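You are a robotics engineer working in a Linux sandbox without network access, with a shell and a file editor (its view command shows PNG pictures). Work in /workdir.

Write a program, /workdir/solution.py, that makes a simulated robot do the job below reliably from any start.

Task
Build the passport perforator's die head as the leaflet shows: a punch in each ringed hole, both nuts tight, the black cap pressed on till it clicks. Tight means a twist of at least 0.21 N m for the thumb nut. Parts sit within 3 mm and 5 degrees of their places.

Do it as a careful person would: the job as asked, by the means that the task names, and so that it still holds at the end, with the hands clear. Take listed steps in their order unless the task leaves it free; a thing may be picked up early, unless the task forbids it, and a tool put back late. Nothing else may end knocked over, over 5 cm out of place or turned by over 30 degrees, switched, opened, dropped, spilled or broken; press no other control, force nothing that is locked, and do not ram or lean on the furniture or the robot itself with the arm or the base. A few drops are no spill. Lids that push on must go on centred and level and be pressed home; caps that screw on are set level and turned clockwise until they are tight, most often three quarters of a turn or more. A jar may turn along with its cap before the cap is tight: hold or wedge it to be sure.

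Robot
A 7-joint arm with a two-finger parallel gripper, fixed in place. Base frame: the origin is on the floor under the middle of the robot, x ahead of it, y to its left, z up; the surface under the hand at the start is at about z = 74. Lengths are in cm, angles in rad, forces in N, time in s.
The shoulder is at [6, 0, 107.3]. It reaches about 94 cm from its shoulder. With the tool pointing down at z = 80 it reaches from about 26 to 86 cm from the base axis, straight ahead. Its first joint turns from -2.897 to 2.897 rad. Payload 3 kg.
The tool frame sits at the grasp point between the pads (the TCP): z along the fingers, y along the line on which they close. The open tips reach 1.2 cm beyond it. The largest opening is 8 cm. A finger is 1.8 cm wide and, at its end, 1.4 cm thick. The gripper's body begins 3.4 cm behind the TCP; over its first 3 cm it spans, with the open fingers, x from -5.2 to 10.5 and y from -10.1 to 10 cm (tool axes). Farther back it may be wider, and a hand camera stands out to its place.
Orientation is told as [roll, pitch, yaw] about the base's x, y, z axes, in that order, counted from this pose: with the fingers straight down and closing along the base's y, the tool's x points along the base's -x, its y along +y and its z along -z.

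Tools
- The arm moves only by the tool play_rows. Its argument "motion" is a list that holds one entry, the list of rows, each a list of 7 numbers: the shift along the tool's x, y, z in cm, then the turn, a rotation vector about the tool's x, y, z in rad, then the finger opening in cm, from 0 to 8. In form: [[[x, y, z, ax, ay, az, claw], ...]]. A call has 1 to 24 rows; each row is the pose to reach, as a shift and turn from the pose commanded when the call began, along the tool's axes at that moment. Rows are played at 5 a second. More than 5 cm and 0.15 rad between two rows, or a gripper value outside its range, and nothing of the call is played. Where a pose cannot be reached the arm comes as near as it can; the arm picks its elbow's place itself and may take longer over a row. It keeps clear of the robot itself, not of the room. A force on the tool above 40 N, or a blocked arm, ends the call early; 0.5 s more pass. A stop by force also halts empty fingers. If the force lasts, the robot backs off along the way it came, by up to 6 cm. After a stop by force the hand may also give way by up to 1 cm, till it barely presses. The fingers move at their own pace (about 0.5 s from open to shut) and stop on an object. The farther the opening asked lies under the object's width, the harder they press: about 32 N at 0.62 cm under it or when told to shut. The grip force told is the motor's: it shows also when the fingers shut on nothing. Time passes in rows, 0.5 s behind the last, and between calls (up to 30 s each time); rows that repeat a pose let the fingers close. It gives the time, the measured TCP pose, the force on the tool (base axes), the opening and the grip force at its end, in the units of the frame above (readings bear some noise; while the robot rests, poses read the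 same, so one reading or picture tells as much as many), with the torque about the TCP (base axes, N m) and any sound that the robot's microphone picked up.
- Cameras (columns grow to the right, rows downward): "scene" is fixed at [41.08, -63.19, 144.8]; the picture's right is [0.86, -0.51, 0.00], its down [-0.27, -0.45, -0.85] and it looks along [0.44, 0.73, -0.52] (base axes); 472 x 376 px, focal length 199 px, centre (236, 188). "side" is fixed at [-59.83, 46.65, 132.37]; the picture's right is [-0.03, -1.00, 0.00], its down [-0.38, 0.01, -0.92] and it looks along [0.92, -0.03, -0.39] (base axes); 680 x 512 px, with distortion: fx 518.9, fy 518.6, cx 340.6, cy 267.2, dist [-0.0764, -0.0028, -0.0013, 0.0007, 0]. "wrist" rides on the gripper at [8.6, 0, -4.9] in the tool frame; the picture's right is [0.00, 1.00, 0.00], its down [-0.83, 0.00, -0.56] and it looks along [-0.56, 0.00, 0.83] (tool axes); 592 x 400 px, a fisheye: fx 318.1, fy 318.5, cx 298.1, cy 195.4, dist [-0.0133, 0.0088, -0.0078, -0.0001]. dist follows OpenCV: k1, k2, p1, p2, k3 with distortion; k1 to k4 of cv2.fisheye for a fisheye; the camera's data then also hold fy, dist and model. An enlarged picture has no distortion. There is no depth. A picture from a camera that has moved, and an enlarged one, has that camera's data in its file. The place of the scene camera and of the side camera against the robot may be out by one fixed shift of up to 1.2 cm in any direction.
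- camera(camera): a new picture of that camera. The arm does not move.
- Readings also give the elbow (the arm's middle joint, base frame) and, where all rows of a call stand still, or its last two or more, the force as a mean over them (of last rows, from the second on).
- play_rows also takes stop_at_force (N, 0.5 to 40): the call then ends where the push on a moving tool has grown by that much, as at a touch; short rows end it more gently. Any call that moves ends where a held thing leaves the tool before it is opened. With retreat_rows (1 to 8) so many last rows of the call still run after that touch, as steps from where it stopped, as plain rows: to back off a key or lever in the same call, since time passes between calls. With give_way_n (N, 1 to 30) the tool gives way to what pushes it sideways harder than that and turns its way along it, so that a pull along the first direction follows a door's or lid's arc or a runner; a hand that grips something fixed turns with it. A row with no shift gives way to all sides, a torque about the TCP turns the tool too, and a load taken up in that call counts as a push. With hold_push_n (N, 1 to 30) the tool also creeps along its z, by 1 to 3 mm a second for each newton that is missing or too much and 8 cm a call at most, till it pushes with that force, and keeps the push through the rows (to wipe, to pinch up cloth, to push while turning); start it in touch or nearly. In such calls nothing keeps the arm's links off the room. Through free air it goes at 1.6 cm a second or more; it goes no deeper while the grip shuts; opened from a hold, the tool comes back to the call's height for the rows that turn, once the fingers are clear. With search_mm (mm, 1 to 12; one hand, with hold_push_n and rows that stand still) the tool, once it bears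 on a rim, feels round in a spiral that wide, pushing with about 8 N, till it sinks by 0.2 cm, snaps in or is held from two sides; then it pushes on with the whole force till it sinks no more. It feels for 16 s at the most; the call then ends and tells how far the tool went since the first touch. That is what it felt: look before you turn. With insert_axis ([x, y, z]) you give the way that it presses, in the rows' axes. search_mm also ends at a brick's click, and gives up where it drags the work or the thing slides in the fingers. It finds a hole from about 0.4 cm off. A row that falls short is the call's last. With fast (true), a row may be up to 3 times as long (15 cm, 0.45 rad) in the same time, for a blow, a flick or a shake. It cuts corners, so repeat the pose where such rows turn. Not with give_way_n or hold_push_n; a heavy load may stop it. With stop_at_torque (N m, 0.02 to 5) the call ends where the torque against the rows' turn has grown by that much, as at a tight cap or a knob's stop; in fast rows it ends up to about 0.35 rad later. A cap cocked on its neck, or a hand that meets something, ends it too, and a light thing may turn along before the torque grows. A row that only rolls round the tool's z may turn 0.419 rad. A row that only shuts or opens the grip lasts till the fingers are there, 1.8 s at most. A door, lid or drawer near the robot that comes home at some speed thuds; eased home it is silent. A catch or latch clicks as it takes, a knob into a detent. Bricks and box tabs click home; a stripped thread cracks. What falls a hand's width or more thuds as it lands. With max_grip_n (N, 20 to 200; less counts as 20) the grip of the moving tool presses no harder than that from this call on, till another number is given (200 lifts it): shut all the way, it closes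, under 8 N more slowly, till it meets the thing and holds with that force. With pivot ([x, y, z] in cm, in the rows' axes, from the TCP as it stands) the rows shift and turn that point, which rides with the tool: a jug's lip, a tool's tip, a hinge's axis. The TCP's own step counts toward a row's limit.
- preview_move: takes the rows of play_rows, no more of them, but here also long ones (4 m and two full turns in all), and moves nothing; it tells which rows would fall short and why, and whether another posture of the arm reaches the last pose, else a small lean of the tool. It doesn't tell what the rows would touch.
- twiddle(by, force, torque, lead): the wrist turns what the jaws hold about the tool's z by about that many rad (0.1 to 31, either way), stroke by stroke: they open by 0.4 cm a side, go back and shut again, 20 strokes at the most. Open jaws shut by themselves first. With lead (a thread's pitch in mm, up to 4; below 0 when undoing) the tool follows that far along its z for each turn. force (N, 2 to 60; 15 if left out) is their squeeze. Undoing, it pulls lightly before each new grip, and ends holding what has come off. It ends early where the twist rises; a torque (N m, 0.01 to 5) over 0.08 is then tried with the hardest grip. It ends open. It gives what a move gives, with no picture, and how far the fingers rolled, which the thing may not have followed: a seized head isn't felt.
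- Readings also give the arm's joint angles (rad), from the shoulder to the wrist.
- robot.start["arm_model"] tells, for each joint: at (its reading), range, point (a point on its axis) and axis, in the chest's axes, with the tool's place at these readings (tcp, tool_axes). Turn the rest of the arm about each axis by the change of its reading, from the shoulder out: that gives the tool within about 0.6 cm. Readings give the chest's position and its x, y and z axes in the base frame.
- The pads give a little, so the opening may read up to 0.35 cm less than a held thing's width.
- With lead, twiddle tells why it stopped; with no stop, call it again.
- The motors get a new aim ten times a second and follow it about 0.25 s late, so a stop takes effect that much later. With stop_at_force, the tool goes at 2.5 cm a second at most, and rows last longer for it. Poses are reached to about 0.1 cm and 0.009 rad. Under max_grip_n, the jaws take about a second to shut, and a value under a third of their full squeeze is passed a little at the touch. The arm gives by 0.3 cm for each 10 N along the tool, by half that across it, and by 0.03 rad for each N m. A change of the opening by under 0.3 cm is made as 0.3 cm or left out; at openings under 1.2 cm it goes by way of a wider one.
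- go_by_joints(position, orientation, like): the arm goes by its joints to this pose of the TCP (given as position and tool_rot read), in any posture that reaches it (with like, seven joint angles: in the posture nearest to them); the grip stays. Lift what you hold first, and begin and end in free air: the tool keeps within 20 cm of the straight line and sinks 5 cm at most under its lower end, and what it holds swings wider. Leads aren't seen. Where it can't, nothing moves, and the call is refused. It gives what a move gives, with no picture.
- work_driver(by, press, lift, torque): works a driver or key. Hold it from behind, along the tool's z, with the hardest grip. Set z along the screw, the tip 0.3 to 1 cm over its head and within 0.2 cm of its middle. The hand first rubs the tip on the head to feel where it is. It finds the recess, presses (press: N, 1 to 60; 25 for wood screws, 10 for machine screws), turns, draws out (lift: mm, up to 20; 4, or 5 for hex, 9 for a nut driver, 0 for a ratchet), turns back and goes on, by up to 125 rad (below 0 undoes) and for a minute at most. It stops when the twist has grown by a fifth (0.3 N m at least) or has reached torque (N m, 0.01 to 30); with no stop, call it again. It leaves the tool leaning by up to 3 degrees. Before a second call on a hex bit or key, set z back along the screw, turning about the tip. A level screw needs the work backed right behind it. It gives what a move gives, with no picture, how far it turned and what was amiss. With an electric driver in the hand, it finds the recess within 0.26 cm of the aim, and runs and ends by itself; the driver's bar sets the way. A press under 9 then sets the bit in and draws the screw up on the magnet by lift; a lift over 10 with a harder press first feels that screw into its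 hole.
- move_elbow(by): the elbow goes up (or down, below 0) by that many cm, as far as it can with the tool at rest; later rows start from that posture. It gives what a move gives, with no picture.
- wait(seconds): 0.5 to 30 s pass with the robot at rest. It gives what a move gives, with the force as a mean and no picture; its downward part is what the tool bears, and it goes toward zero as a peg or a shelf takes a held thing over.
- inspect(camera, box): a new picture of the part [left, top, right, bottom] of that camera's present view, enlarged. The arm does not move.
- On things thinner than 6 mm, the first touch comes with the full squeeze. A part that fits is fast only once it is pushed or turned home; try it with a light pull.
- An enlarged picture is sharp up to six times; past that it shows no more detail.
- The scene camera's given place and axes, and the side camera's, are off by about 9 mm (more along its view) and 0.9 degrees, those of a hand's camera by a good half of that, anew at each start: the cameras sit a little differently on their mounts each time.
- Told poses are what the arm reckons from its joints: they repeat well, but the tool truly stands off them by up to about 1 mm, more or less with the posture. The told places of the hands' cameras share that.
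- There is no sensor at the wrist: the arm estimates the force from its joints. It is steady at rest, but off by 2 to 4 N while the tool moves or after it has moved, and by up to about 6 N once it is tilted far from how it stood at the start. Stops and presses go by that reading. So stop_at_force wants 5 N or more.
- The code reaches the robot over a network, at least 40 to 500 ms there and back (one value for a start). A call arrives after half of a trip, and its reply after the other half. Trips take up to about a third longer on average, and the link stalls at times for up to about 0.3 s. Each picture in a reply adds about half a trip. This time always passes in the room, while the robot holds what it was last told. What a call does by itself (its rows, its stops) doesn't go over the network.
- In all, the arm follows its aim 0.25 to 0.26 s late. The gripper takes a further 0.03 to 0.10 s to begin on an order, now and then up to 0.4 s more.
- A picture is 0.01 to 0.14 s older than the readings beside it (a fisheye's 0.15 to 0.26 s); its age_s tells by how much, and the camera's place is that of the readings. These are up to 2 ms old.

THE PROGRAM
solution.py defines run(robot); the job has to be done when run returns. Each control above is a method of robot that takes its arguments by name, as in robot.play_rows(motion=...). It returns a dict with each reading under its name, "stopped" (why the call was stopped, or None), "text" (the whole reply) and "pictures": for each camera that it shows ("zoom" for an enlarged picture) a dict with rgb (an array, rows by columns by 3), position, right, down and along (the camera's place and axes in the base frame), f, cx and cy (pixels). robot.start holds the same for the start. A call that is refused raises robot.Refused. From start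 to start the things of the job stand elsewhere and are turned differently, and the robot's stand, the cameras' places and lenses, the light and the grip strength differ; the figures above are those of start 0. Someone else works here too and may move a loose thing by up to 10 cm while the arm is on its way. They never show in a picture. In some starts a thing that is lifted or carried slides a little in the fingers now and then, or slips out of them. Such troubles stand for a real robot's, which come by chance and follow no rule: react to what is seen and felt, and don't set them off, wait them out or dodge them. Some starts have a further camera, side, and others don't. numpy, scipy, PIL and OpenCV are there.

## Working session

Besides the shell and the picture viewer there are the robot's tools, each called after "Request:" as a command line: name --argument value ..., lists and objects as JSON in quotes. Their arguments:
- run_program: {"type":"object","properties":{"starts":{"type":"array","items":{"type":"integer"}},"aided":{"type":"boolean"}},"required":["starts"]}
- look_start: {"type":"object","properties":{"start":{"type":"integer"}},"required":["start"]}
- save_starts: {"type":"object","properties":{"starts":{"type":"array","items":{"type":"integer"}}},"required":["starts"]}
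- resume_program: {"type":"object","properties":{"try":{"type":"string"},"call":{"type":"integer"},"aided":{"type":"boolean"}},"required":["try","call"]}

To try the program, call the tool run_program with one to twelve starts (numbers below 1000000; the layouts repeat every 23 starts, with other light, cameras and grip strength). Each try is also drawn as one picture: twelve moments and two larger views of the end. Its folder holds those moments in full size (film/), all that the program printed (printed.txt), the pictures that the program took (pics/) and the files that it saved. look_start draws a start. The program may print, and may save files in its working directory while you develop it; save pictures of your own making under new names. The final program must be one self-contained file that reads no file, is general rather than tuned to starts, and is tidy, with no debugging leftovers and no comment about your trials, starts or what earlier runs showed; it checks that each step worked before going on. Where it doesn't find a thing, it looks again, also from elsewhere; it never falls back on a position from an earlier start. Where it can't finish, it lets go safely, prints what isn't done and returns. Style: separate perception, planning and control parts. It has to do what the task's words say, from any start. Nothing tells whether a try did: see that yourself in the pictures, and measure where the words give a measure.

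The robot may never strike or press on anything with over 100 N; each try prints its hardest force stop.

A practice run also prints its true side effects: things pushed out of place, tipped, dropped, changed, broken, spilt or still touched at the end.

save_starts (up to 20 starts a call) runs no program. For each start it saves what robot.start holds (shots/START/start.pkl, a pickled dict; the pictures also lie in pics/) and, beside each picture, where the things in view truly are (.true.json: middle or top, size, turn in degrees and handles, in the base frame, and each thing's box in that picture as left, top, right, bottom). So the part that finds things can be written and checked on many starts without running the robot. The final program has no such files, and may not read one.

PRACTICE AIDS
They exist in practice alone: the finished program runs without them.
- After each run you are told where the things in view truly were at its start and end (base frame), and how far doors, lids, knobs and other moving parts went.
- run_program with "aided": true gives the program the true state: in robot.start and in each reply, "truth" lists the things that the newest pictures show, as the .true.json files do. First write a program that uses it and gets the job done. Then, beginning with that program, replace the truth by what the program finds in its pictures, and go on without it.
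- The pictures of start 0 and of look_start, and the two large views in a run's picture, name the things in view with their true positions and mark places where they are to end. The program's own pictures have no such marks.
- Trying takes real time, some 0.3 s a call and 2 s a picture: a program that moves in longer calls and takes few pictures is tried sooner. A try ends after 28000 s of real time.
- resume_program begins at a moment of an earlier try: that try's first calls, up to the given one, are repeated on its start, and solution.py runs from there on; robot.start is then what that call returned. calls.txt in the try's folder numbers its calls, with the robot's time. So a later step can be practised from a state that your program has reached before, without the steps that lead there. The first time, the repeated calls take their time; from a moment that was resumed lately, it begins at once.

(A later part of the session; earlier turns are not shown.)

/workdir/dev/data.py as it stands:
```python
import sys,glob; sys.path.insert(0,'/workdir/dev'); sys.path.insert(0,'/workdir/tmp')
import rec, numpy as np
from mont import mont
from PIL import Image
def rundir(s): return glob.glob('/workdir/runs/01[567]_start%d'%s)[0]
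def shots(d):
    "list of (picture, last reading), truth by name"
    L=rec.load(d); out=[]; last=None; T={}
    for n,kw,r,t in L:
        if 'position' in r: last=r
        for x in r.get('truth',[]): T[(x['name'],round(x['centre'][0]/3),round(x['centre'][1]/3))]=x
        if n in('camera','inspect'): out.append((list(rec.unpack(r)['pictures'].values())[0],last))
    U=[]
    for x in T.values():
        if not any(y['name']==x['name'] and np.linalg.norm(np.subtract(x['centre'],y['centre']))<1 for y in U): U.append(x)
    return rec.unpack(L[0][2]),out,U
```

```bash
cd /workdir && cat src/70_job.py
```

```text
class Handler:
    """Looks round, travels, picks parts up and sets them down."""

    SURVEY_HEIGHT = TABLE + 30.5
    SURVEY_RINGS = ((42, 0.0, 0.25), (58, -1.5, 0.35), (68, -3.0, 0.45))
    SURVEY_STEP = 0.37

    def __init__(self, robot):
        self.arm = Arm(robot)
        self.eye = Eye(robot, self.arm)
        self.kinematics = Kinematics(robot.start)
        self.scene = Scene()
        self.middle_bearing = self.kinematics.bearing(self.arm.aim.p)
        self.failed_grasps, self.suspects, self.searches = [], [], 0

    def planner(self, *but):
        return Planner(self.kinematics, self.scene.others(*but), self.arm.aim)

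    def go(self, pose, claw=None):
        """Travels to a pose, clear of all things, and keeps the elbow up."""
        claw = self.arm.claw if claw is None else claw
        for _ in range(3):
            path = self.planner().route(pose, max(claw, self.arm.gap), self.arm.load)
            if path is None:
                raise Mishap("there is no free way")
            arrived = self.arm.play(path + [pose], claw)
            if self.arm.stopped:
                raise Mishap(f"the arm was stopped on its way ({self.arm.stopped})", self.arm.pose.p)
            self.lift_elbow(0.45 if arrived else 0.1)
            if arrived:
                return
        raise Mishap("the arm doesn't get there")

    def lift_elbow(self, slack):
        """Brings the arm back to its elbow-up posture, from high enough for the hand's dip on the way."""
        here = self.arm.aim
        joints = self.kinematics.solve(here)
        if joints is None or abs(joints - self.arm.joints).max() < slack:
            return
        lift = self.planner().headroom(self.arm.joints, joints, self.arm.gap, self.arm.load)
        if lift == 0:
            self.arm.swing(here, joints)
        elif lift and self.kinematics.solve(here.raised(lift)) is not None:
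            self.arm.move(here.raised(lift))
            self.arm.swing(here.raised(lift), joints)
            self.arm.move(here)

    def lookout(self, pose, points, shifts):
        """The pose, shifted as little as needed for the camera to see the points past the load."""
        planner, load = self.planner(), self.arm.load

        def cost(tool):
            room = planner.room(tool, self.arm.gap, load, 1.0)
            shown = Outlook(tool, self.arm.gap, self.eye.mount, load).shows(points).mean()
            return planner.strain(tool) + 0.05 * tool.distance(pose) - 3 * shown - 5 * room

        return min((pose.shifted(shift) for shift in shifts), key=cost)

    def ring_views(self, ring, bearings):
        """Views from high up along an arc round the shoulder, from the nearer end on."""
        radius, spin, pitch = ring
        here = self.kinematics.bearing(self.arm.aim.p)
        views = []
        for bearing in sorted((b for b in bearings if abs(b) < 2.5), reverse=here > np.mean(bearings)):
            pose = self.kinematics.from_polar(radius, bearing, self.SURVEY_HEIGHT, spin, pitch)
            if self.arm.swing(pose, self.kinematics.solve(pose)):
                views.append(self.eye.view())
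        return views

    def survey(self):
        """Finds with a first sweep which way the things on the table lie, then each of them."""
        swept = self.middle_bearing + self.SURVEY_STEP * np.arange(-2, 3)
        views = self.ring_views(self.SURVEY_RINGS[0], swept)
        spots = [spot for spot in calibrate(self.eye.mount, views) if abs(spot[2] - TABLE - 12) < 16 and 35 < np.hypot(*spot[:2]) < 100]
        if len(spots) > 10:
            self.middle_bearing = np.percentile([self.kinematics.bearing(spot) for spot in spots], (5, 95)).mean()
        bearings = self.middle_bearing + self.SURVEY_STEP * np.arange(-2.5, 3)
        further = [b for b in bearings if abs(swept - b).min() > 0.6 * self.SURVEY_STEP]
        views += self.ring_views(self.SURVEY_RINGS[0], further) if further else []
        for ring in self.SURVEY_RINGS[1:]:
            views += self.ring_views(ring, bearings)
        corners = np.array([self.kinematics.from_polar(radius, self.middle_bearing + bearing, 0, 0).p[:2]
                            for radius in (24, 100) for bearing in np.linspace(-1.3, 1.3, 9)])
        self.scene.survey(views, corners.min(0), corners.max(0))

    def look_round(self, centre, radius=16.0):
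        """Looks at a place from several sides and brings the scene up to date there."""
        centre = np.array([*centre[:2], TABLE + 1])
        views = []
        for pose in self.planner().viewpoints(centre, 1.7 * radius, 8.0):
            if self.arm.load:
                pose = self.lookout(pose, centre + circle(radius / 2, 0)[0], circle(12, 0, count=8)[0].tolist() + [0 * UP])
            self.go(pose, None if self.arm.load else 8.0)
            views.append(self.eye.view())
        if views:
            self.scene.revise(views, centre, radius)

    def search_table(self):
        """Looks over the whole table for what is missing, each time from other places."""
        self.searches += 1
        bearings = self.middle_bearing + self.SURVEY_STEP * (np.arange(-3, 3) + 0.38 * self.searches % 1)
        self.go(self.kinematics.from_polar(50, self.kinematics.bearing(self.arm.aim.p), self.SURVEY_HEIGHT, -1.0, 0.3), 8.0)
        views = [view for ring in self.SURVEY_RINGS for view in self.ring_views(ring, bearings)]
        self.scene.revise(views, self.kinematics.from_polar(45, self.middle_bearing, TABLE, 0).p, 55)

    def check_place(self, target):
        """Makes sure by a view from here that the target, and the things round it, are still in their places."""
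        views = [self.eye.view()]
        neighbours = [thing for thing in self.scene.near(target.middle, 14)
                      if thing not in (target, *self.suspects) and self.scene.in_sight(thing, views)]
        gone = [thing for thing in neighbours if not self.scene.still_there(thing, views)]
        self.suspects += gone
        if gone or not self.scene.track(target, views, usual_doubt(target.shape, target.pose) / 2):
            raise Mishap(f"things have moved round the {target.shape.name}", target.middle)

    def pick(self, thing, use_cost):
        """Takes a thing up; False if there is no way to grasp it."""
        seen_from = None
        for _ in range(4):
            grasp, _ = self.planner(thing).grasp(thing, use_cost, self.failed_grasps)
            if grasp is None:
                return False
            hover = grasp.tool.raised(Planner.HOVER)
            if seen_from and seen_from.distance(hover) < 2.5 and seen_from.angle(hover) < 0.6:
                break
            self.failed_grasps.append(grasp.tool)
            self.go(hover, grasp.width + FINGER_ROOM)
            self.failed_grasps.pop()
            self.check_place(thing)
            seen_from = hover
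        self.failed_grasps.append(grasp.tool)
        self.take(thing, grasp)
        self.failed_grasps.pop()
        self.arm.move(hover)
        return True

    def take(self, thing, grasp):
        """Comes down round a thing from just above, and shuts the fingers on it."""
        hover = grasp.tool.raised(Planner.HOVER)
        self.arm.move(hover, grasp.width + FINGER_ROOM)
        if not self.arm.descend(grasp.tool.raised(-0.05 * (grasp.width == PLATE_WIDTH)), 0.5):
            raise Mishap(f"the fingers didn't get down round the {thing.shape.name}", thing.middle)
        self.arm.set_fingers(0.0)
        if not -0.4 < self.arm.gap - grasp.width < 0.3:
            raise Mishap(f"the fingers didn't shut on the {thing.shape.name}", thing.middle)
        self.arm.load = Load(thing, self.arm.pose.inverse() @ thing.pose, grasp.width)
        self.scene.take(thing)

    def track_load(self, views):
        """Finds from views how the load sits in the fingers; False if it doesn't show there."""
        load, tool = self.arm.load, self.arm.pose
        square = squeezed(load.grip, load.thing.shape)
        guesses = [(square, (0.12, 0.03, 0.12, 0.01, 0.04, 0.01)), (load.grip, (0.12, 0.05, 0.12, 0.03, 0.04, 0.01)),
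                   (square, (0.4, 0.04, 0.4, 0.03, 0.2, 0.03))]
        fits = [Matcher(load.thing.shape, views, self.scene.things, tool.R, tool.R @ (0.4 * UP - grip.p)).fit(tool @ grip, doubt)
                for grip, doubt in guesses]
        pose, rating = fits[np.argmax([rating - 0.02 * rank for rank, (_, rating) in enumerate(fits)])]
        if rating > LEAST_RATING:
            load.grip = tool.inverse() @ pose
        return rating > LEAST_RATING

    def release(self, rise):
        """Lets go of the load where it is and draws the hand up."""
        load, self.arm.load = self.arm.load, None
        load.thing.pose = self.arm.pose @ load.grip
        self.scene.put(load.thing)
        self.arm.set_fingers(load.width + FINGER_ROOM)
        self.arm.move(self.arm.aim.raised(rise))

    def free_spots(self, thing, near):
        return list(itertools.islice(self.planner(thing).free_spots(thing.shape, self.scene.table, near), 0, 40, 8))

    def stowing_cost(self, thing):
        """A function that rates a load of this thing by how upright it can be set down."""
        planner, spots = self.planner(thing), self.free_spots(thing, thing.middle)[:1]
        return lambda load: next((3 * tilt for tilt, *_ in planner.stowings(load, spots)), np.inf)

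    def set_aside(self, use_cost=None):
        """Puts the load on a free spot of the table, if it can be so that a grasp for its use is then possible."""
        load, planner = self.arm.load, self.planner()
        self.track_load([self.eye.view()])
        ways = list(itertools.islice(planner.stowings(load, self.free_spots(load.thing, self.arm.pose.p)), 12))
        if not ways:
            raise Mishap(f"there is no free spot for the {load.thing.shape.name}")
        handy = (way for way in ways if use_cost and planner.grasp(Thing(load.thing.shape, way[2]), use_cost)[0])
        _, placing, rest = next(handy, ways[0])
        tool = (placing.goal @ load.grip.inverse()).raised(placing.drop)
        self.go(tool.raised(Planner.HOVER))
        self.arm.descend(tool, 0.3)
        self.release(Planner.HOVER)
        load.thing.pose = rest

    def get_clear(self):
        """Lets go of what isn't a load, and lifts the hand out from between the things."""
        if self.arm.lost_load():
            self.arm.load, self.scene.held = None, []
        if not self.arm.load and self.arm.claw == 0:
            self.arm.set_fingers(min(8.0, self.arm.gap + FINGER_ROOM))
        low = self.planner().height(self.arm.pose, self.arm.gap, self.arm.load)
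        self.arm.play(straight(self.arm.aim, self.arm.aim.raised(np.clip(POST_TOP + 1.5 - low, 0.5, 10))))

    def recover(self, place):
        """Gets the hand clear after a mishap, and looks ever more widely for what has changed."""
        place = self.arm.pose.p if self.arm.lost_load() else place
        self.get_clear()
        if place is not None:
            self.look_round(place)
        if self.scene.parts_missing() and not self.arm.load:
            self.look_round(self.scene.stack()[0].pose.p, 12.0)
        if self.scene.parts_missing() and not self.arm.load:
            self.search_table()


class Job:
    """Builds the die head step by step."""

    PITCH = 0.125
    NUT_SEAT = 7.5
    TRIES = 8

    def __init__(self, robot):
        self.hand = Handler(robot)
        self.arm, self.eye, self.scene = self.hand.arm, self.hand.eye, self.hand.scene
        self.refused = robot.Refused

    def steps(self):
        """The leaflet's steps in their order: what is done, and how."""
        seats = [(f"seat a {seat.shape.name}", partial(self.fill, seat, group)) for group in ASSEMBLY for seat in group]
        nuts = [(f"{verb} thumb nut {k + 1}", partial(action, k))
                for verb, action in (("run down", self.run_down), ("tighten", self.tighten)) for k in range(len(POSTS))]
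        return [("find the parts", self.find_parts), *seats[:-1], *nuts, seats[-1], ("press the cap home", self.press_cap)]

    def run(self):
        steps = self.steps()
        try:
            while steps:
                self.persist(steps[0][1])
                steps.pop(0)
        except (Mishap, self.refused) as trouble:
            print(f"Stopped, as {trouble.args[0]}. Not done: {', '.join(name for name, _ in steps)}.")
        else:
            print("The die head is built.")
        self.stand_clear()

    def persist(self, step):
        """Tries a step till it works, with a recovery after each mishap."""
        trouble = None
        for _ in range(self.TRIES):
            try:
                if trouble:
                    self.hand.recover(trouble.place)
                return step()
            except Mishap as mishap:
                trouble = mishap
        raise trouble

    def stand_clear(self):
        """Puts down what the hand still holds and lifts it away."""
        try:
            self.hand.get_clear()
            if self.arm.load:
                self.hand.set_aside()
            self.arm.move(self.arm.aim.raised(np.clip(TABLE + 22 - self.arm.aim.p[2], 0, 12)))
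        except (Mishap, self.refused) as trouble:
            print(f"The hand isn't clear, as {trouble.args[0]}.")

    def find_parts(self):
        self.hand.survey()
        if not self.scene.all(SHOE):
            raise Mishap("the die shoe isn't in sight")

    def base(self, shape):
        return next(thing for thing in self.scene.stack() if thing.shape is shape)

    def placing(self, seat, planner, load, turns=36):
        return planner.placing(load, alike(seat.pose(self.base(seat.base)), seat.shape, turns), seat.entry, seat.drop)

    def seat_cost(self, seat, planner):
        """A function that rates a load for the seat."""
        return lambda load: self.placing(seat, planner, load, 12)[1]

    def fetch(self, seat):
        """Takes up a part with a grasp that suits the seat, or else with one that lets it be set down more handily."""
        parts = sorted(self.scene.loose(seat.shape), key=lambda part: -self.hand.kinematics.polar(part.pose)[0])
        if not parts:
            raise Mishap(f"no loose {seat.shape.name} is in sight")
        if any(self.hand.pick(part, self.seat_cost(seat, self.hand.planner(part))) for part in parts):
            return
        if not any(self.hand.pick(part, self.hand.stowing_cost(part)) for part in parts):
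            raise Mishap(f"the {seat.shape.name} can't be grasped", parts[0].middle)

    def filled(self, seat):
        """Whether a part is in the seat; one that has fallen into it counts."""
        parts = [thing for thing in self.scene.things if seat.holds(thing, self.base(seat.base))]
        self.scene.seated += [part for part in parts if part not in self.scene.seated]
        return bool(parts)

    def fill(self, seat, group):
        """Puts a part on a seat of the group."""
        for _ in range(5):
            if seat in [each for each in group if self.filled(each)]:
                return
            if not self.arm.load:
                self.fetch(seat)
            part, placing = self.arm.load.thing, self.sight(seat)
            if placing:
                self.insert(seat, placing)
                return self.confirm(seat, part)
            self.hand.set_aside(self.seat_cost(seat, self.hand.planner()))
        raise Mishap(f"no grasp of the {seat.shape.name} suits its seat")

    def sight(self, seat):
        """Brings the load over the seat and measures both; gives the placing, or None if the grasp doesn't suit."""
        load, base = self.arm.load, self.base(seat.base)
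        for _ in range(3):
            placing, _ = self.placing(seat, self.hand.planner(), load)
            if placing is None:
                return None
            hover = (placing.goal @ load.grip.inverse()).raised(seat.entry + 1.6)
            self.hand.go(hover if seat.shape.round else self.plate_lookout(hover))
            on_base = base.pose.inverse() @ placing.goal
            views = [self.eye.view()]
            if seat.shape.round:
                views.append(self.eye.close_up(seat.pose(base).p + (seat.entry + 1.6) * UP, 3.2))
            if not self.hand.track_load(views):
                raise Mishap(f"the {seat.shape.name} doesn't show in the fingers")
            if not self.scene.track_stack(views, base):
                raise Mishap("the stack isn't in its place", base.middle)
            placing, _ = self.hand.planner().placing(load, [base.pose @ on_base], seat.entry, seat.drop)
            if placing and (placing.goal @ load.grip.inverse()).angle(hover) < 0.15:
                return placing
        return None

    def plate_lookout(self, hover):
        """A pose near the hover from which the plate doesn't hide the posts."""
        shoe = self.base(SHOE).pose
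        posts = shoe(np.vstack([circle(0.7, z, x)[0] for x in POSTS for z in (POST_TOP - 1, POST_TOP)]))
        return self.hand.lookout(hover, posts, np.outer((-7.5, -6, -4.5, 4.5, 6, 7.5), shoe.R[:, 1]))

    def insert(self, seat, placing):
        """Lowers the load into the seat and lets go."""
        tool = placing.goal @ self.arm.load.grip.inverse()
        self.arm.move(tool.raised(seat.entry + 1.6))
        self.arm.line_up(tool.raised(seat.entry + 0.3))
        for _ in range(3):
            self.arm.feel(Pose((*self.arm.aim.p[:2], tool.p[2] + max(placing.drop, 0.05)), self.arm.aim.R), 0.25)
            if self.arm.pose.p[2] - tool.p[2] - placing.drop < 0.3:
                return self.hand.release(max(4.0, seat.entry - placing.drop))
            self.arm.wiggle()
        raise Mishap(f"the {seat.shape.name} doesn't go home")

    def confirm(self, seat, part):
        """Checks by a view that the part has come to rest in its seat."""
        base = self.base(seat.base)
        part.pose = min(alike(seat.pose(base), part.shape), key=part.pose.angle)
        self.scene.seated.append(part)
        views = [self.eye.view()]
        self.scene.track_stack(views)
        pose = self.scene.locate(part, views, (0.04, 0.04, 0.3, 0.01, 0.01, 0.005))
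        if pose is None or pose.distance(part.pose) > 0.35:
            self.scene.seated.remove(part)
            raise Mishap(f"the {part.shape.name} isn't in its seat", base.middle)

    def nut(self, number):
        return [thing for thing in self.scene.seated if thing.shape is NUT][number]

    def over_nut(self, nut, spin, rise=0.0):
        return Pose(nut.pose.p + (1.55 + rise) * UP, hand_axes(self.hand.kinematics.bearing(nut.pose.p) - spin))

    def gauge(self, nut):
        """Looks at a nut from above it; tells how far it has yet to go down."""
        self.hand.go(self.over_nut(nut, self.hand.kinematics.spin(self.arm.aim), 4.0), 3.8)
        views = [self.eye.view(), self.eye.close_up(nut.middle, 3.0)]
        plate = self.base(BACKING_PLATE)
        if not self.scene.track_stack(views) or not self.scene.track(nut, views, (0.02, 0.02, 0.25, 0, 0, 0)):
            raise Mishap("the thumb nut doesn't show on its post", nut.middle)
        return plate.pose.inverse()(nut.pose.p)[2] - 0.6

    def strokes(self, nut, angle):
        """Turns a nut clockwise by the angle, stroke by stroke, following it down."""
        kinematics = self.hand.kinematics
        offset = self.arm.joints[6] - kinematics.spin(self.arm.pose)
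        low, high = kinematics.low[6] - offset + 0.25, kinematics.high[6] - offset - 0.25
        count = int(angle / (high - low)) + 1
        stroke = angle / count
        low = np.clip(kinematics.spin(self.arm.aim), low, high - stroke)
        self.hand.go(self.over_nut(nut, low, 3.0), 3.8)
        if not self.arm.descend(self.over_nut(nut, low)):
            raise Mishap("the fingers didn't get down round the thumb nut")
        spins = np.linspace(low, low + stroke, int(stroke / 0.4) + 2)
        for number in range(count):
            if number:
                self.arm.play([self.over_nut(nut, spin) for spin in spins[::-1]], 3.8)
            sink = (spins - low) * self.PITCH / (2 * np.pi)
            if not self.arm.play([self.over_nut(nut, spin, -depth) for spin, depth in zip(spins, sink)], 0.0):
                raise Mishap(f"turning the thumb nut was stopped ({self.arm.stopped})")
            nut.pose = nut.pose.raised(-sink[-1])
        self.arm.set_fingers(3.8)

    def run_down(self, number):
        """Screws a nut down to just over the plate, so that neither nut tips the plate."""
        nut = self.nut(number)
        for _ in range(3):
            height = self.gauge(nut)
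            if height < 0.22:
                return
            self.strokes(nut, (height - 0.08) / self.PITCH * 2 * np.pi)
        raise Mishap("the thumb nut doesn't run down")

    def tighten(self, number):
        """Turns a nut till the twist has risen, then once more with the full grip."""
        nut = self.nut(number)
        self.gauge(nut)
        if not self.arm.descend(self.over_nut(nut, self.hand.kinematics.spin(self.arm.aim))):
            raise Mishap("the fingers didn't get down round the thumb nut")
        for _ in range(2):
            self.arm.twiddle(by=12.0, lead=10 * self.PITCH, torque=0.26)
            if self.arm.stopped:
                break
        self.gauge(nut)
        self.strokes(nut, 2.0)
        if self.gauge(nut) > 0.25:
            raise Mishap("the thumb nut isn't down on the plate")

    def press_cap(self):
        """Presses on the cap with the shut fingers, ever harder till it clicks."""
        cap = self.base(CAP)
        spin = self.hand.kinematics.spin(self.arm.aim)
        top = Pose(cap.pose.p + (CAP.height + 1.2) * UP, hand_axes(self.hand.kinematics.bearing(cap.pose.p) - spin))
        self.hand.go(top.raised(2.5), 0.0)
        self.arm.sounds.clear()
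        for force in (20, 28, 36):
            self.arm.move(top.raised(0.5))
            self.arm.feel(top.raised(-1.6), 0.1, force)
            if self.arm.sounds:
                break
        self.arm.move(top.raised(4.0))
        if not self.arm.sounds:
            raise Mishap("the cap doesn't click")


def run(robot):
    Job(robot).run()
```

```bash
cd /workdir && cat dev/lib.py dev/build.sh dev/sum.sh; ls dev tmp | head -150; cat tmp/p2.py
```

```text
"dev: the program's modules plus helpers"
import sys,glob,time,pickle; sys.path.insert(0,'/workdir/dev')
from data import *
for _f in sorted(glob.glob('/workdir/src/[1-9]*.py')): exec(compile(open(_f).read(),_f,'exec'))
np.set_printoptions(precision=3,suppress=True,linewidth=200)
def toolpose(r): return Pose(r['position'],Rotation.from_euler('xyz',r['tool_rot']).as_matrix()@FINGERS_DOWN)
def survey(s,cal=True):
    st,S,T=shots(rundir(s)); m=Mount(toolpose(st),st['pictures']['wrist']); V=[View(p,toolpose(r),r['finger_gap'],m) for p,r in S]; spots=None
    if cal:
        f='/workdir/tmp/cal%d.pkl'%s
        try: p,R,spots=pickle.load(open(f,'rb')); m.pose=Pose(p,R)
        except FileNotFoundError: spots=calibrate(m,V[:24]); pickle.dump((m.pose.p,m.pose.R,spots),open(f,'wb'))
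    return st,V,T,m,spots
NAME={'die shoe':SHOE,'die plate':DIE_PLATE,'punch holder':HOLDER,'backing plate':BACKING_PLATE,'die punch':PUNCH,'urethane spring':SPRING,'thumb nut':NUT,'strike cap':CAP,'punch block':BLOCK,'die plate rest':REST}
def err(t,T):
    mid=t.pose(UP*(4.5 if t.shape is SHOE else t.shape.height/2)); c=[mid-x['centre'] for x in T if NAME.get(x['name']) is t.shape]
    return min(c,key=np.linalg.norm) if c else None
def dump_things(L): return [(t.shape.name,t.pose.p,t.pose.R) for t in L]
def load_things(L):
    S={s.name:s for s in list(NAME.values())+[LEAFLET]}; return [Thing(S[n],Pose(p,R)) for n,p,R in L]
def scene(s):
    st,V,T,m,spots=survey(s); L,p,R,b=pickle.load(open('/workdir/tmp/scene%d.pkl'%s,'rb')); m.pose=Pose(p,R); m.balance=b
    return st,V,T,m,load_things(L)
def draw(view,things,scale=2,box=None,col=(255,0,255)):
    im=cv2.resize(view.rgb,None,fx=scale,fy=scale,interpolation=cv2.INTER_CUBIC)
    for t in things:
        S=Sighting(view,t.shape,t.pose,[o for o in things if o is not t])
        for u in (S.pixels+.5)*scale-.5: cv2.circle(im,(int(u[0]*16),int(u[1]*16)),12,col,-1,cv2.LINE_AA,4)
    if box is not None:
        c,h=box; u=((view.pixels(np.array(c,float))+.5)*scale).astype(int); h=int(h*scale); im=cv2.copyMakeBorder(im,h,h,h,h,cv2.BORDER_CONSTANT)[max(0,u[1]):u[1]+2*h,max(0,u[0]):u[0]+2*h]
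    return Image.fromarray(im)
def best_view(V,c):
    c=np.array(c,float); return min((v for v in V if v.lens.covers(v.pixels(c),60) and v.shows(c[None])[0]),key=lambda v:np.linalg.norm(v.camera.p-c))
#!/bin/bash
# build.sh [dev]  -> solution.py
cd /workdir
python - "$@" <<'PY'
import glob,sys
parts=[open(f).read().strip('\n') for f in sorted(glob.glob('src/[0-9]*.py'))]
text=parts[0]+'\n'+'\n\n\n'.join(parts[1:])+'\n'
if 'dev' in sys.argv: text+=open('dev/wrap.py').read()
compile(text,'solution.py','exec'); open('solution.py','w').write(text); print(len(text.splitlines()),'lines')
PY
#!/bin/bash
# sum.sh prefix [width]: the notable lines of each try
for r in /workdir/runs/$1*; do echo "== $(basename $r) $(tail -n2 $r/printed.txt | cut -c1-110 | tr '\n' ' ')"; grep -E "MISHAP|DROP|revised|truth \[|set_aside|search_table|find_stack" $r/trace.txt | grep -v "on purpose" | sed -e 's/  */ /g' -e 's/\[ /[/g' -e 's/ \]/]/g' -e 's/ | missing \[\]//' -e 's/revised: gone | //' -e 's/^ *\([0-9]*\) [0-9.]* /\1 /' | cut -c1-${2:-170}; done
dev:
__pycache__
build.sh
calls.py
cfg.json
data.py
ed.py
lib.py
m0.py
pic.py
rec.py
slips.py
sum.sh
tr.sh
wrap.py
x1.py
xlib.py

tmp:
F.pkl
P.pkl
__pycache__
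a.png
b.png
cal0.pkl
cal1.pkl
cal10.pkl
cal11.pkl
cal12.pkl
cal13.pkl
cal14.pkl
cal15.pkl
cal16.pkl
cal17.pkl
cal18.pkl
cal19.pkl
cal2.pkl
cal20.pkl
cal21.pkl
cal22.pkl
cal3.pkl
cal4.pkl
cal5.pkl
cal6.pkl
cal7.pkl
cal8.pkl
cal9.pkl
cap.png
collect.py
f1.pkl
f2.pkl
lay.py
mont.py
nut.png
o1
o2
p1.py
p2.py
p3.py
punch.png
q.py
scene0.pkl
scene1.pkl
scene10.pkl
scene11.pkl
scene12.pkl
scene13.pkl
scene14.pkl
scene15.pkl
scene16.pkl
scene17.pkl
scene18.pkl
scene19.pkl
scene2.pkl
scene20.pkl
scene21.pkl
scene22.pkl
scene3.pkl
scene4.pkl
scene5.pkl
scene6.pkl
scene7.pkl
scene8.pkl
scene9.pkl
shoe.png
solution_022.py
spring.png
src_021
t1.py
t10.py
t11.py
t12.py
t13.py
t14.py
t15.py
t16.py
t17.py
t18.py
t2.py
t3.py
t4.py
t5.py
t6.py
t7.py
t8.py
t9.py
"random fallen parts: how many picks until seated"
import sys; sys.path.insert(0,'/workdir/dev')
from lib import *
def staged(s,shape,rng):
    st,V,T,m,K=scene(s); k=Kinematics(st); fixed=[]; seats=[x for g in ASSEMBLY for x in g]
    idx=rng.choice([i for i,x in enumerate(seats) if x.shape is shape])
    for seat in seats[:idx]:
        base=next(t for t in K if t.shape is seat.base); th=next(t for t in K if t.shape is seat.shape and t not in fixed)
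        th.pose=seat.pose(base); fixed.append(th)
        if seat.shape is NUT and shape is CAP: th.pose=th.pose.raised(-.75)
    seat=seats[idx]; base=next(t for t in K if t.shape is seat.base); th=next(t for t in K if t.shape is shape and t not in fixed)
    return st,k,K,seat,base,th
class Tab:
    def __init__(s,K): s.h=ConvexHull(np.vstack([t.cloud()[:,:2] for t in K])).equations
    def inset(s,p): return -(p[:,:2]@s.h[:,:2].T+s.h[:,2]).max()
def trial(s,shape,tilt,rng):
    st,k,K,seat,base,th=staged(s,shape,rng); O=[t for t in K if t is not th]; tab=Tab(scene(s)[4]); here=toolpose(st); t0=time.time()
    while True:
        xy=(th.pose.p+(base.pose.p-th.pose.p)*rng.random())[:2]+rng.normal(size=2)*6
        th.pose=resting(shape,tilt,rng.random()*6.28).shifted((*xy,TABLE))
        if tab.inset(th.cloud())>0 and np.hypot(*xy)<88 and all(min(so.distance(o.pose.inverse()(th.cloud())).min() for so in o.shape.solids)>.05 for o in O): break
    out=['%d %s t%.1f r%.0f near%.1f'%(s,shape.name,tilt,np.hypot(*xy),min(min(so.distance(o.pose.inverse()(th.cloud())).min() for so in o.shape.solids) for o in O))]
    for n in range(4):
        P=Planner(k,O,here); spots=list(itertools.islice(P.free_spots(shape,tab,th.pose.p),0,40,8))
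        def seat_cost(L): return P.placing(L,alike(seat.pose(base),shape,12),seat.entry,seat.drop)[1]
        def stow_cost(L): return next((10+3*r for r,*_ in P.stowings(L,spots[:1])),np.inf)
        g,c=P.grasp(th,seat_cost)
        if g is None: g,c=P.grasp(th,stow_cost)
        if g is None: out.append('NOGRASP'); break
        L=Load(th,g.tool.inverse()@th.pose,g.width); out.append('pick p%.2f r%.2f w%.1f c%.1f'%(*hand_angles(g.tool.R)[1:],g.width,c)+('' if P.route(g.tool.raised(6),g.width+1) else ' NOROUTE')); P.start=g.tool.raised(6)
        pl,c2=P.placing(L,alike(seat.pose(base),shape),seat.entry,seat.drop)
        if pl:
            e=(pl.goal@L.grip.inverse()).raised(seat.entry+1.6); out.append('SEAT p%.2f d%.1f'%(hand_angles(e.R)[1],pl.drop)+('' if P.route(e,g.width,L) else ' NOROUTE2')); break
        best=None
        for j,(r,pl,rest) in enumerate(itertools.islice(P.stowings(L,spots),12)):
            best=best or (r,pl,rest)
            if P.grasp(Thing(shape,rest),seat_cost)[0]: best=(r,pl,rest); break
        if not best: out.append('NOSTOW'); break
        r,pl,rest=best; e=(pl.goal@L.grip.inverse()).raised(6); out.append('stow%d(%d) p%.2f'%(r,j,hand_angles(e.R)[1])+('' if P.route(e,g.width,L) else ' NOROUTE3')); th.pose=rest; here=e
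    print(*out,'%.0fs'%(time.time()-t0),sep=' | ',flush=True)
rng=np.random.default_rng(int(sys.argv[1]))
for _ in range(int(sys.argv[2])):
    for shape in (SPRING,PUNCH,NUT,CAP):
        for tilt in RESTING_TILTS[shape]: trial(int(rng.integers(22)),shape,tilt,rng)
```

```bash
cd /workdir && dev/sum.sh 023_start1 | head -40; dev/sum.sh 023_start8 | head -30; cat dev/hooks.py 2>/dev/null | head -200
```

```text
== 023_start1 Stopped, as the die plate can't be grasped. Not done: seat a die plate, seat a spring, seat a spring, seat a p calls 100 sim 301 real 661 cpu 168 drops 0 MB 202 
35 MISHAP the die plate can't be grasped
44 new
44 MISHAP the die plate can't be grasped
53 new
53 MISHAP the die plate can't be grasped
62 new
62 MISHAP the die plate can't be grasped
71 new
71 MISHAP the die plate can't be grasped
80 new
80 MISHAP the die plate can't be grasped
89 new
89 MISHAP the die plate can't be grasped
98 new
98 MISHAP the die plate can't be grasped
== 023_start11 Stopped, as the spring doesn't go home. Not done: seat a spring, seat a punch holder, seat a punch, seat a pun calls 215 sim 455 real 838 cpu 82 drops 1 MB 218 
82 DROP spring u 1.08 [35.83 58.37 86.91]/[2.55 -0. -0.01]
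94 new spring@[42.82 70.9 75.]T1.57 err [-0.01 0.08 0.1]
100 > set_aside .
128 MISHAP the spring doesn't go home
141 MISHAP the spring doesn't go home
154 MISHAP the spring doesn't go home
167 MISHAP the spring doesn't go home
181 MISHAP the spring doesn't go home
195 MISHAP the spring doesn't go home
208 MISHAP the spring doesn't go home
209 > set_aside
== 023_start12 Stopped, as the spring doesn't go home. Not done: seat a spring, seat a spring, seat a punch holder, seat a pu calls 231 sim 552 real 1030 cpu 86 drops 1 MB 203 
63 DROP spring u 0.90 [43.04 39.7 86.93]/[2.25 0. -0.]
75 new | missing ['spring']
75 truth [([43.1, 39.5, 77.6], 0)]
84 new | missing ['spring']
84 truth [([43.1, 39.5, 77.6], 0)]
84 > search_table
121 new | missing ['spring']
121 truth [([43.1, 39.5, 77.6], 0)]
141 MISHAP the spring doesn't go home
154 MISHAP the spring doesn't go home
169 MISHAP the spring doesn't go home
== 023_start8 Stopped, as the die plate can't be grasped. Not done: seat a die plate, seat a spring, seat a spring, seat a p calls 104 sim 281 real 616 cpu 140 drops 0 MB 218 
37 MISHAP the die plate can't be grasped
48 new
48 MISHAP the die plate can't be grasped
57 new
57 MISHAP the die plate can't be grasped
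66 new
66 MISHAP the die plate can't be grasped
75 new
75 MISHAP the die plate can't be grasped
84 new
84 MISHAP the die plate can't be grasped
93 new
93 MISHAP the die plate can't be grasped
102 new
102 MISHAP the die plate can't be grasped
```

```bash
cd /workdir && cat dev/wrap.py dev/rec.py dev/tr.sh dev/calls.py dev/pic.py dev/ed.py; head -30 runs/023_start1/trace.txt | cut -c1-200
```

```text
# ---------------- dev wrapper (not part of the final program) ----------------
import sys as _sys, time as _time, traceback as _tb, pickle as _pk, json as _js, os as _os
_sys.path.insert(0,'/workdir/dev')
import rec as _rec
np.set_printoptions(precision=2,suppress=True,linewidth=250)
cv2.setNumThreads(1)
_C=_js.load(open('/workdir/dev/cfg.json')); _rng=np.random.default_rng(abs(hash(_os.getcwd()))%2**31)
_T=open('trace.txt','w'); _S={'r':None,'t':0,'depth':0,'fits':open('fits.pkl','wb'),'states':open('states.pkl','wb'),'drop':None,'prints':0,'drops':0}
_N={'stack':'die shoe','punch':'die punch','spring':'urethane spring','cap':'strike cap','plate rest':'die plate rest'}
_SH={s.name:s for s in (SHOE,BLOCK,REST,LEAFLET,*PLATES,*SMALL_PARTS)}
def _f(x):
    if isinstance(x,Pose): return '%s/%s'%(x.p,np.array(hand_angles(x.R)) if x.R[2,2]<-.3 else turn_vector(x.R))
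    if isinstance(x,Thing): return '%s@%s'%(x.shape.name,x.pose.p)+('T%.2f'%x.pose.tilt if x.pose.tilt>.05 else '')
    if isinstance(x,Seat): return '%s%s'%(x.shape.name,np.array(x.place))
    if isinstance(x,Placing): return 'drop %.2f %s'%(x.drop,_f(x.goal))
    if isinstance(x,Grasp): return 'w%.1f %s'%(x.width,_f(x.tool))
    if isinstance(x,float): return '%.2f'%x
    if isinstance(x,list): return '%dv'%len(x) if x and isinstance(x[0],View) else ''
    if callable(x): return '.'
    return str(x)[:60]
def _log(*a): print('%4d %6.1f'%(_S['r'].n,_S['r'].time),' '*_S['depth'],*a,file=_T,flush=True)
def _wrap(cls,name,pre=True,post=None):
    f=getattr(cls,name)
    def g(self,*a,**k):
        if pre: _log('>',name,*map(_f,a))
        _S['depth']+=1
        try: r=f(self,*a,**k)
        except Mishap as e:
            if not getattr(e,'seen',0): e.seen=1; _log('MISHAP',*e.args)
            raise
        finally: _S['depth']-=1
        if post: post(self,r,*a,**k)
        return r
    setattr(cls,name,g)
def _truth(shape,pose):
    mid=pose(UP*(4.5 if shape.height>8 else shape.height/2))
    c=[mid-x['centre'] for x in (_S['r'].truth or []) if x['name']==_N.get(shape.name,shape.name)]
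    return min(c,key=np.linalg.norm) if c else ''
_fit=Matcher.fit
def _fit2(self,pose,doubt):
    p,r=_fit(self,pose,doubt); f=_sys._getframe(1); caller=f.f_code.co_name
    if caller=='<listcomp>': caller=f.f_back.f_code.co_name
    if caller in('locate','still_there','track_stack','track_load'):
        _log({'still_there':'chk','track_load':'load'}.get(caller,'fit'),self.shape.name,'%.2f'%r,'d',p.p-pose.p,turn_vector(p.R@pose.R.T),'err',_truth(self.shape,p))
        _pk.dump(dict(n=_S['r'].n,caller=caller,shape=self.shape.name,views=[v.n for v in self.views],prior=(pose.p,pose.R),pose=(p.p,p.R),doubt=doubt,axes=self.axes,rating=r,others=[(t.shape.name,t.pose.p,t.pose.R) for t in self.others],mount=(self.views[0].mount.pose.p,self.views[0].mount.pose.R,self.views[0].mount.balance)),_S['fits']); _S['fits'].flush()
    return p,r
Matcher.fit=_fit2
_vi=View.__init__
def _vi2(self,*a): _vi(self,*a); self.n=_S['r'].n
View.__init__=_vi2
def _tt(t): return (t.shape.name,t.pose.p,t.pose.R)
def _dump(kind,**k):
    j=_S['job']; sc=j.scene; m=j.eye.mount; L=j.arm.load
    _pk.dump(dict(k,kind=kind,n=_S['r'].n,things=[_tt(t) for t in sc.things],seated=[sc.things.index(t) for t in sc.seated],table=sc.table and dict(vars(sc.table)),mount=(m.pose.p,m.pose.R,m.balance),
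        load=L and (_tt(L.thing),L.grip.p,L.grip.R,L.width),claw=j.arm.claw,aim=(j.arm.aim.p,j.arm.aim.R),middle=j.hand.middle_bearing,step=_S.get('step',0)),_S['states']); _S['states'].flush()
_rv=Scene.revise
def _rv2(self,views,centre,radius):
    _dump('revise',views=[v.n for v in views],centre=centre,radius=radius); old=list(self.things); _rv(self,views,centre,radius)
    _log('revised: gone',*[_f(t) for t in old if t not in self.things],'| new',*['%s err %s'%(_f(t),_truth(t.shape,t.pose)) for t in self.things if t not in old],'| missing',[s.name for s in self.missing()])
    for s in self.parts_missing(): _log('   truth',[(x['centre'],x['tilt']) for x in (_S['r'].truth or []) if x['name']==_N.get(s.name,s.name) and not any(np.linalg.norm(t.middle-x['centre'])<.6 for t in self.all(s))])
Scene.revise=_rv2
def _scene(self,r,*a,**k): _log('scene',len(self.things),'missing',[s.name for s in self.missing()],*[_f(t) for t in self.things])
def _arm_drop(s,r,thing,*a):
    if r and _rng.random()<_C.get('drop',{}).get(thing.shape.name,0) and _S['drops']<_C.get('most',99) and _S.get('last')!=_S['step']: _S['drop']=_rng.uniform(*_C.get('range',(0,1.2)))
_play=Arm.play
def _play2(self,path,claw=None,**k):
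    if _S['drop'] is not None and self.load and _sys._getframe(1).f_code.co_name=='go':
        u,_S['drop']=_S['drop'],None; _S['drops']+=1; _S['last']=_S['step']; n=min(len(path)-1,int(u*len(path))); a=max(0,n-12)
        if a: _play(self,path[:a])
        P=(path+[path[-1]]*4)[a:n+3]; steps=[self.aim.inverse()@p for p in P]
        self.read(self.robot.play_rows(motion=[[np.r_[s.p,turn_vector(s.R),0 if i<n-a else self.load.width+1.2].tolist() for i,s in enumerate(steps)]])); self.aim=self.pose
        _log('DROP',self.load.thing.shape.name,'u %.2f'%u,_f(path[n])); self.read(self.robot.play_rows(motion=[[[0]*7]])); raise Mishap('dropped on purpose')
    return _play(self,path,claw,**k)
Arm.play=_play2
for _n in('fill','run_down','tighten','press_cap','confirm','insert','strokes'): _wrap(Job,_n)
_wrap(Job,'sight',post=lambda s,r,*a:_log('=',_f(r),'grip',_f(s.arm.load.grip)))
_wrap(Job,'gauge',pre=False,post=lambda s,r,*a:_log('gauge %.2f'%r))
_wrap(Job,'fetch',pre=False); _wrap(Handler,'pick',post=_arm_drop)
for _n in('take','set_aside','recover','look_round','release','search_table'): _wrap(Handler,_n)
_wrap(Handler,'go',pre=False,post=lambda s,r,*a:_log('went',_f(s.arm.pose),'e',s.arm.pose.p-a[0].p,'q',np.array(s.arm.joints)[[2,3,4,6]]))
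_wrap(Scene,'survey',pre=False,post=_scene); _wrap(Scene,'find_stack')
_wrap(Arm,'feel',pre=False,post=lambda s,r,*a:_log('feel e',s.pose.p-a[0].p,(s.stopped or '')[:50]))
_wrap(Arm,'line_up',pre=False,post=lambda s,r,*a:_log('lined',s.pose.p-a[0].p,turn_vector(s.pose.R@a[0].R.T)*10))
_wrap(Arm,'swing',pre=False,post=lambda s,r,*a:_log('swung') if _S['r'].n>45 else 0)
_wrap(Scene,'move_stack',pre=False,post=lambda s,r,*a:_log('stack',a[0].shape.name,a[1].p,'%.3f'%a[1].yaw,'err',_truth(a[0].shape,a[1])))
_wrap(Arm,'wiggle'); _wrap(Arm,'set_fingers',pre=False,post=lambda s,r,*a:_log('fingers',a[0],s.gap))
_wrap(Arm,'twiddle',pre=False,post=lambda s,r,*a,**k:_log('twiddle',s.stopped))
_rc=Handler.recover
def _rc2(self,place): _dump('recover',place=place); _S['drop']=None; return _rc(self,place)
Handler.recover=_rc2
_ps=Job.persist
def _ps2(self,step):
    if _S.get('step',0)>=_C.get('stop',99): raise Mishap('dev stop')
    _dump('step'); _ps(self,step); _S['step']=_S.get('step',0)+1
Job.persist=_ps2
def _restore(j,st):
    sc=j.scene; T=lambda n,p,R:Thing(_SH[n],Pose(p,R)); sc.things=[T(*t) for t in st['things']]; sc.seated=[sc.things[i] for i in st['seated']]
    sc.table=TableTop.__new__(TableTop); vars(sc.table).update(st['table']); m=j.eye.mount; m.pose=Pose(*st['mount'][:2]); m.balance=st['mount'][2]
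    j.arm.claw=st['claw']; j.arm.aim=Pose(*st['aim']); j.hand.middle_bearing=st['middle']; _S['step']=st['step']; rest=j.steps()[st['step']:]; j.steps=lambda:rest
    if st['load']: t,p,R,w=st['load']; j.arm.load=Load(T(*t),Pose(p,R),w); sc.held=[j.arm.load.thing]
    if st['kind']=='recover': j.hand.recover(st['place'])
def run(robot):
    _S['r']=r=_rec.Rec(robot); t=_time.time(); c=_time.process_time()
    try:
        st=None
        if _C.get('resume'):
            d='/workdir/runs/'+_C['resume']; st=[s for s in _rec.load(d,'states.pkl') if s['n']==_C['call'] and s['kind']!='revise'][0]
            r.start={**_pk.load(open(d+'/log.pkl','rb'))[2],**{k:v for k,v in r.start.items() if k!='arm_model'}}
        _S['job']=j=Job(r)
        if st: _restore(j,st)
        j.run()
    except Exception: print(_tb.format_exc()[-900:])
    print('calls %d sim %.0f real %.0f cpu %.0f drops %d'%(r.n,r.time,_time.time()-t,_time.process_time()-c,_S['drops']),'MB',__import__('resource').getrusage(0).ru_maxrss//1024)
"dev only: records every call of a try (log.pkl, one pickle after the other)"
import pickle, time, cv2, numpy as np
def pack(r):
    r=dict(r); pics={}
    for k,p in (r.get('pictures') or {}).items():
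        p=dict(p); p['rgb']=cv2.imencode('.png',np.ascontiguousarray(p['rgb']),[cv2.IMWRITE_PNG_COMPRESSION,1])[1]; pics[k]=p
    r['pictures']=pics; return r
def unpack(r):
    r=dict(r); r['pictures']={k:dict(p,rgb=cv2.imdecode(p['rgb'],1)) for k,p in r.get('pictures',{}).items()}; return r
def load(d,name='log.pkl'):
    out=[]
    with open(d+'/'+name,'rb') as f:
        while True:
            try: out.append(pickle.load(f))
            except (EOFError,pickle.UnpicklingError): return out
class Rec:
    def __init__(s,robot):
        s._r=robot; s.start=robot.start; s.Refused=robot.Refused; s._f=open('log.pkl','wb'); s.truth=robot.start.get('truth'); s.n=0; s.time=0; s._put('start',{},robot.start)
    def _put(s,n,kw,r): pickle.dump((n,kw,pack(r),time.time()),s._f); s._f.flush()
    def __getattr__(s,n):
        f=getattr(s._r,n)
        def call(**kw):
            s.n+=1
            try: r=f(**kw)
            except s.Refused as e: s._put(n,kw,{'refused':str(e)}); raise
            s._put(n,kw,r); s.time=r.get('time',s.time); s.truth=r.get('truth',s.truth); return r
        return call
#!/bin/bash
# tr.sh run from to [width]
cut -c1-${4:-175} /workdir/runs/$1/trace.txt | awk -v a=$2 -v b=$3 '$1>=a && $1<=b' | sed -e 's/  */ /g' -e 's/\[ /[/g' -e 's/ \]/]/g' -e 's/-0\. /0 /g' -e 's/0\. /0 /g' -e 's/-0\.\]/0]/g' -e 's/0\.\]/0]/g' -e 's/\([^0-9]\)0\./\1./g'
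import sys; sys.path.insert(0,'/workdir/dev')
import rec,glob,numpy as np
np.set_printoptions(precision=2,suppress=True,linewidth=200)
d=glob.glob('/workdir/runs/'+sys.argv[1]+'*')[0]; a,b=int(sys.argv[2]),int(sys.argv[3]); L=rec.load(d)
for i,(n,kw,r,t) in enumerate(L):
    if a<=i<=b:
        if 'joint angles' in r: print(i,n,len(kw['motion'][0]) if 'motion' in kw else '','t',r['time'],np.array(r['position']),'q',np.array(r['joint angles']),'F',np.array(r['ft_force']),r['finger_gap'],(r.get('stopped') or '')[:70])
        elif 'refused' in r: print(i,n,r['refused'])
        if 't' in sys.argv[4:]: print(r.get('text'))
"pic.py run call[,call...] [scale]: montage of the pictures of those calls with the fits made on them -> tmp/a.png"
import sys; sys.path.insert(0,'/workdir/dev')
from lib import *
d=glob.glob('/workdir/runs/'+sys.argv[1]+'*')[0]; L=rec.load(d); calls=[int(c) for c in sys.argv[2].split(',')]; scale=float(sys.argv[3]) if len(sys.argv)>3 else 1
S={s.name:s for s in list(NAME.values())+[LEAFLET]}; F=[]
with open(d+'/fits.pkl','rb') as f:
    while True:
        try: F.append(pickle.load(f))
        except EOFError: break
st=rec.unpack(L[1][2]); m=Mount(toolpose(L[0][2]),st['pictures']['wrist']); ims=[]
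for c in calls:
    last=[r for n,kw,r,t in L[:c] if 'position' in r][-1]; p=list(rec.unpack(L[c][2])['pictures'].values())[0]; v=View(p,toolpose(last),last['finger_gap'],m); T=[]
    for f in F:
        if c in f['views'] and f['shape'] in S and 'n' not in sys.argv[4:]: m.pose=Pose(*f['mount'][:2]); T.append(Thing(S[f['shape']],Pose(*f['pose'])))
    ims.append(draw(v,T,scale))
mont(ims,'/workdir/tmp/a.png',2 if len(ims)>1 else 1,1,[str(c) for c in calls])
def sub(p,*pairs):
    p='/workdir/'+p; s=open(p).read()
    for a,b in pairs:
        assert s.count(a)==1,(p,a,s.count(a))
        s=s.replace(a,b)
    open(p,'w').write(s)
def between(p,a,b,new):
    "replaces from the start of a up to (not including) b; b=None: to the end"
    p='/workdir/'+p; s=open(p).read(); assert s.count(a)==1,(p,a,s.count(a)); i=s.index(a); j=len(s) if b is None else s.index(b,i+1)
    open(p,'w').write(s[:i]+new+s[j:])
  35   38.4  scene 20 missing [] die shoe@[24.64 44.44 74.  ] punch block@[53.13 38.88 74.  ] spring@[34.68 56.46 74.  ] spring@[42.58 14.53 74.  ] cap@[45.77 52.64 74.  ] leaflet@[40.57 67.53 74.  ]T
  35   38.4  > fill die plate[0.  0.  1.8] 
  35   38.4    > pick die plate@[ 7.46 54.05 74.76]T0.29 .
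  35   38.4    > pick die plate@[ 7.46 54.05 74.76]T0.29 .
  35   38.4    MISHAP the die plate can't be grasped
  35   38.4  > recover [ 7.51 53.98 75.05]
  36   70.4   > look_round [ 7.51 53.98 75.05]
  37   74.3    went [ 7.16 52.49 93.71]/[-1.74  0.44 -0.  ] e [-0.09  0.05 -0.05] q [-0.14  2.57 -0.38 -2.67]
  39   78.8    went [10.63 53.66 93.52]/[ 3.04  0.2  -0.  ] e [ 0.   -0.02 -0.04] q [-0.25  2.24 -0.22 -1.35]
  41   83.1    went [ 7.4  50.   93.38]/[ 1.54  0.15 -0.  ] e [-0.    0.07 -0.  ] q [-0.25  2.26  0.04 -0.03]
  43   87.4    went [ 5.33 53.73 93.68]/[0.15 0.25 0.  ] e [-0.01  0.06 -0.01] q [-0.33  2.2   0.41  1.09]
  44   87.4    fit stack 0.61 d [-0.01  0.01  0.03] [ 0.  0. -0.] err [0.03 0.04 0.03]
  44   87.4    stack die shoe [24.63 44.45 74.03] 0.038 err [0.03 0.04 0.03]
  44   87.4    fit punch holder 0.64 d [-0.03 -0.01 -0.  ] [0. 0. 0.] err [0.02 0.1  0.03]
  44   87.4    fit backing plate 0.74 d [-0.03 -0.01 -0.  ] [-0.    0.01  0.  ] err [ 0.05  0.13 -0.04]
  44   87.4    fit die plate 0.82 d [-0.02 -0.    0.02] [0. 0. 0.] err [-0.01  0.08 -0.04]
  44   87.4    fit plate rest 0.64 d [-0.09 -0.11  0.  ] [0. 0. 0.] err 
  44   87.4    revised: gone | new | missing []
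  44   87.4  > fill die plate[0.  0.  1.8] 
  44   87.4    > pick die plate@[ 7.43 54.05 74.78]T0.30 .
  44   87.4    > pick die plate@[ 7.43 54.05 74.78]T0.30 .
  44   87.4    MISHAP the die plate can't be grasped
  44   87.4  > recover [ 7.49 53.98 75.06]
  45  108.9   > look_round [ 7.49 53.98 75.06]
  46  110.8    went [ 5.32 53.66 93.68]/[0.15 0.25 0.  ] e [ 0.   -0.01 -0.01] q [-0.4   2.2   0.43  1.08]
  48  115.0    went [ 7.34 49.91 93.41]/[ 1.54  0.15 -0.  ] e [-0.04 -0.02  0.03] q [-0.27  2.27  0.04 -0.03]
  50  119.3    went [10.6  53.7  93.56]/[3.04 0.2  0.  ] e [-0.    0.03 -0.  ] q [-0.22  2.23 -0.23 -1.34]
  52  123.8    went [ 7.24 52.36 93.79]/[-1.74  0.45 -0.  ] e [ 0.01 -0.08  0.03] q [-0.09  2.57 -0.45 -2.61]
  53  123.8    fit stack 0.61 d [ 0.02 -0.03 -0.01] [-0.  0. -0.] err [ 0.06  0.02 -0.01]
  53  123.8    stack die shoe [24.66 44.41 73.99] 0.038 err [ 0.06  0.02 -0.01]
```

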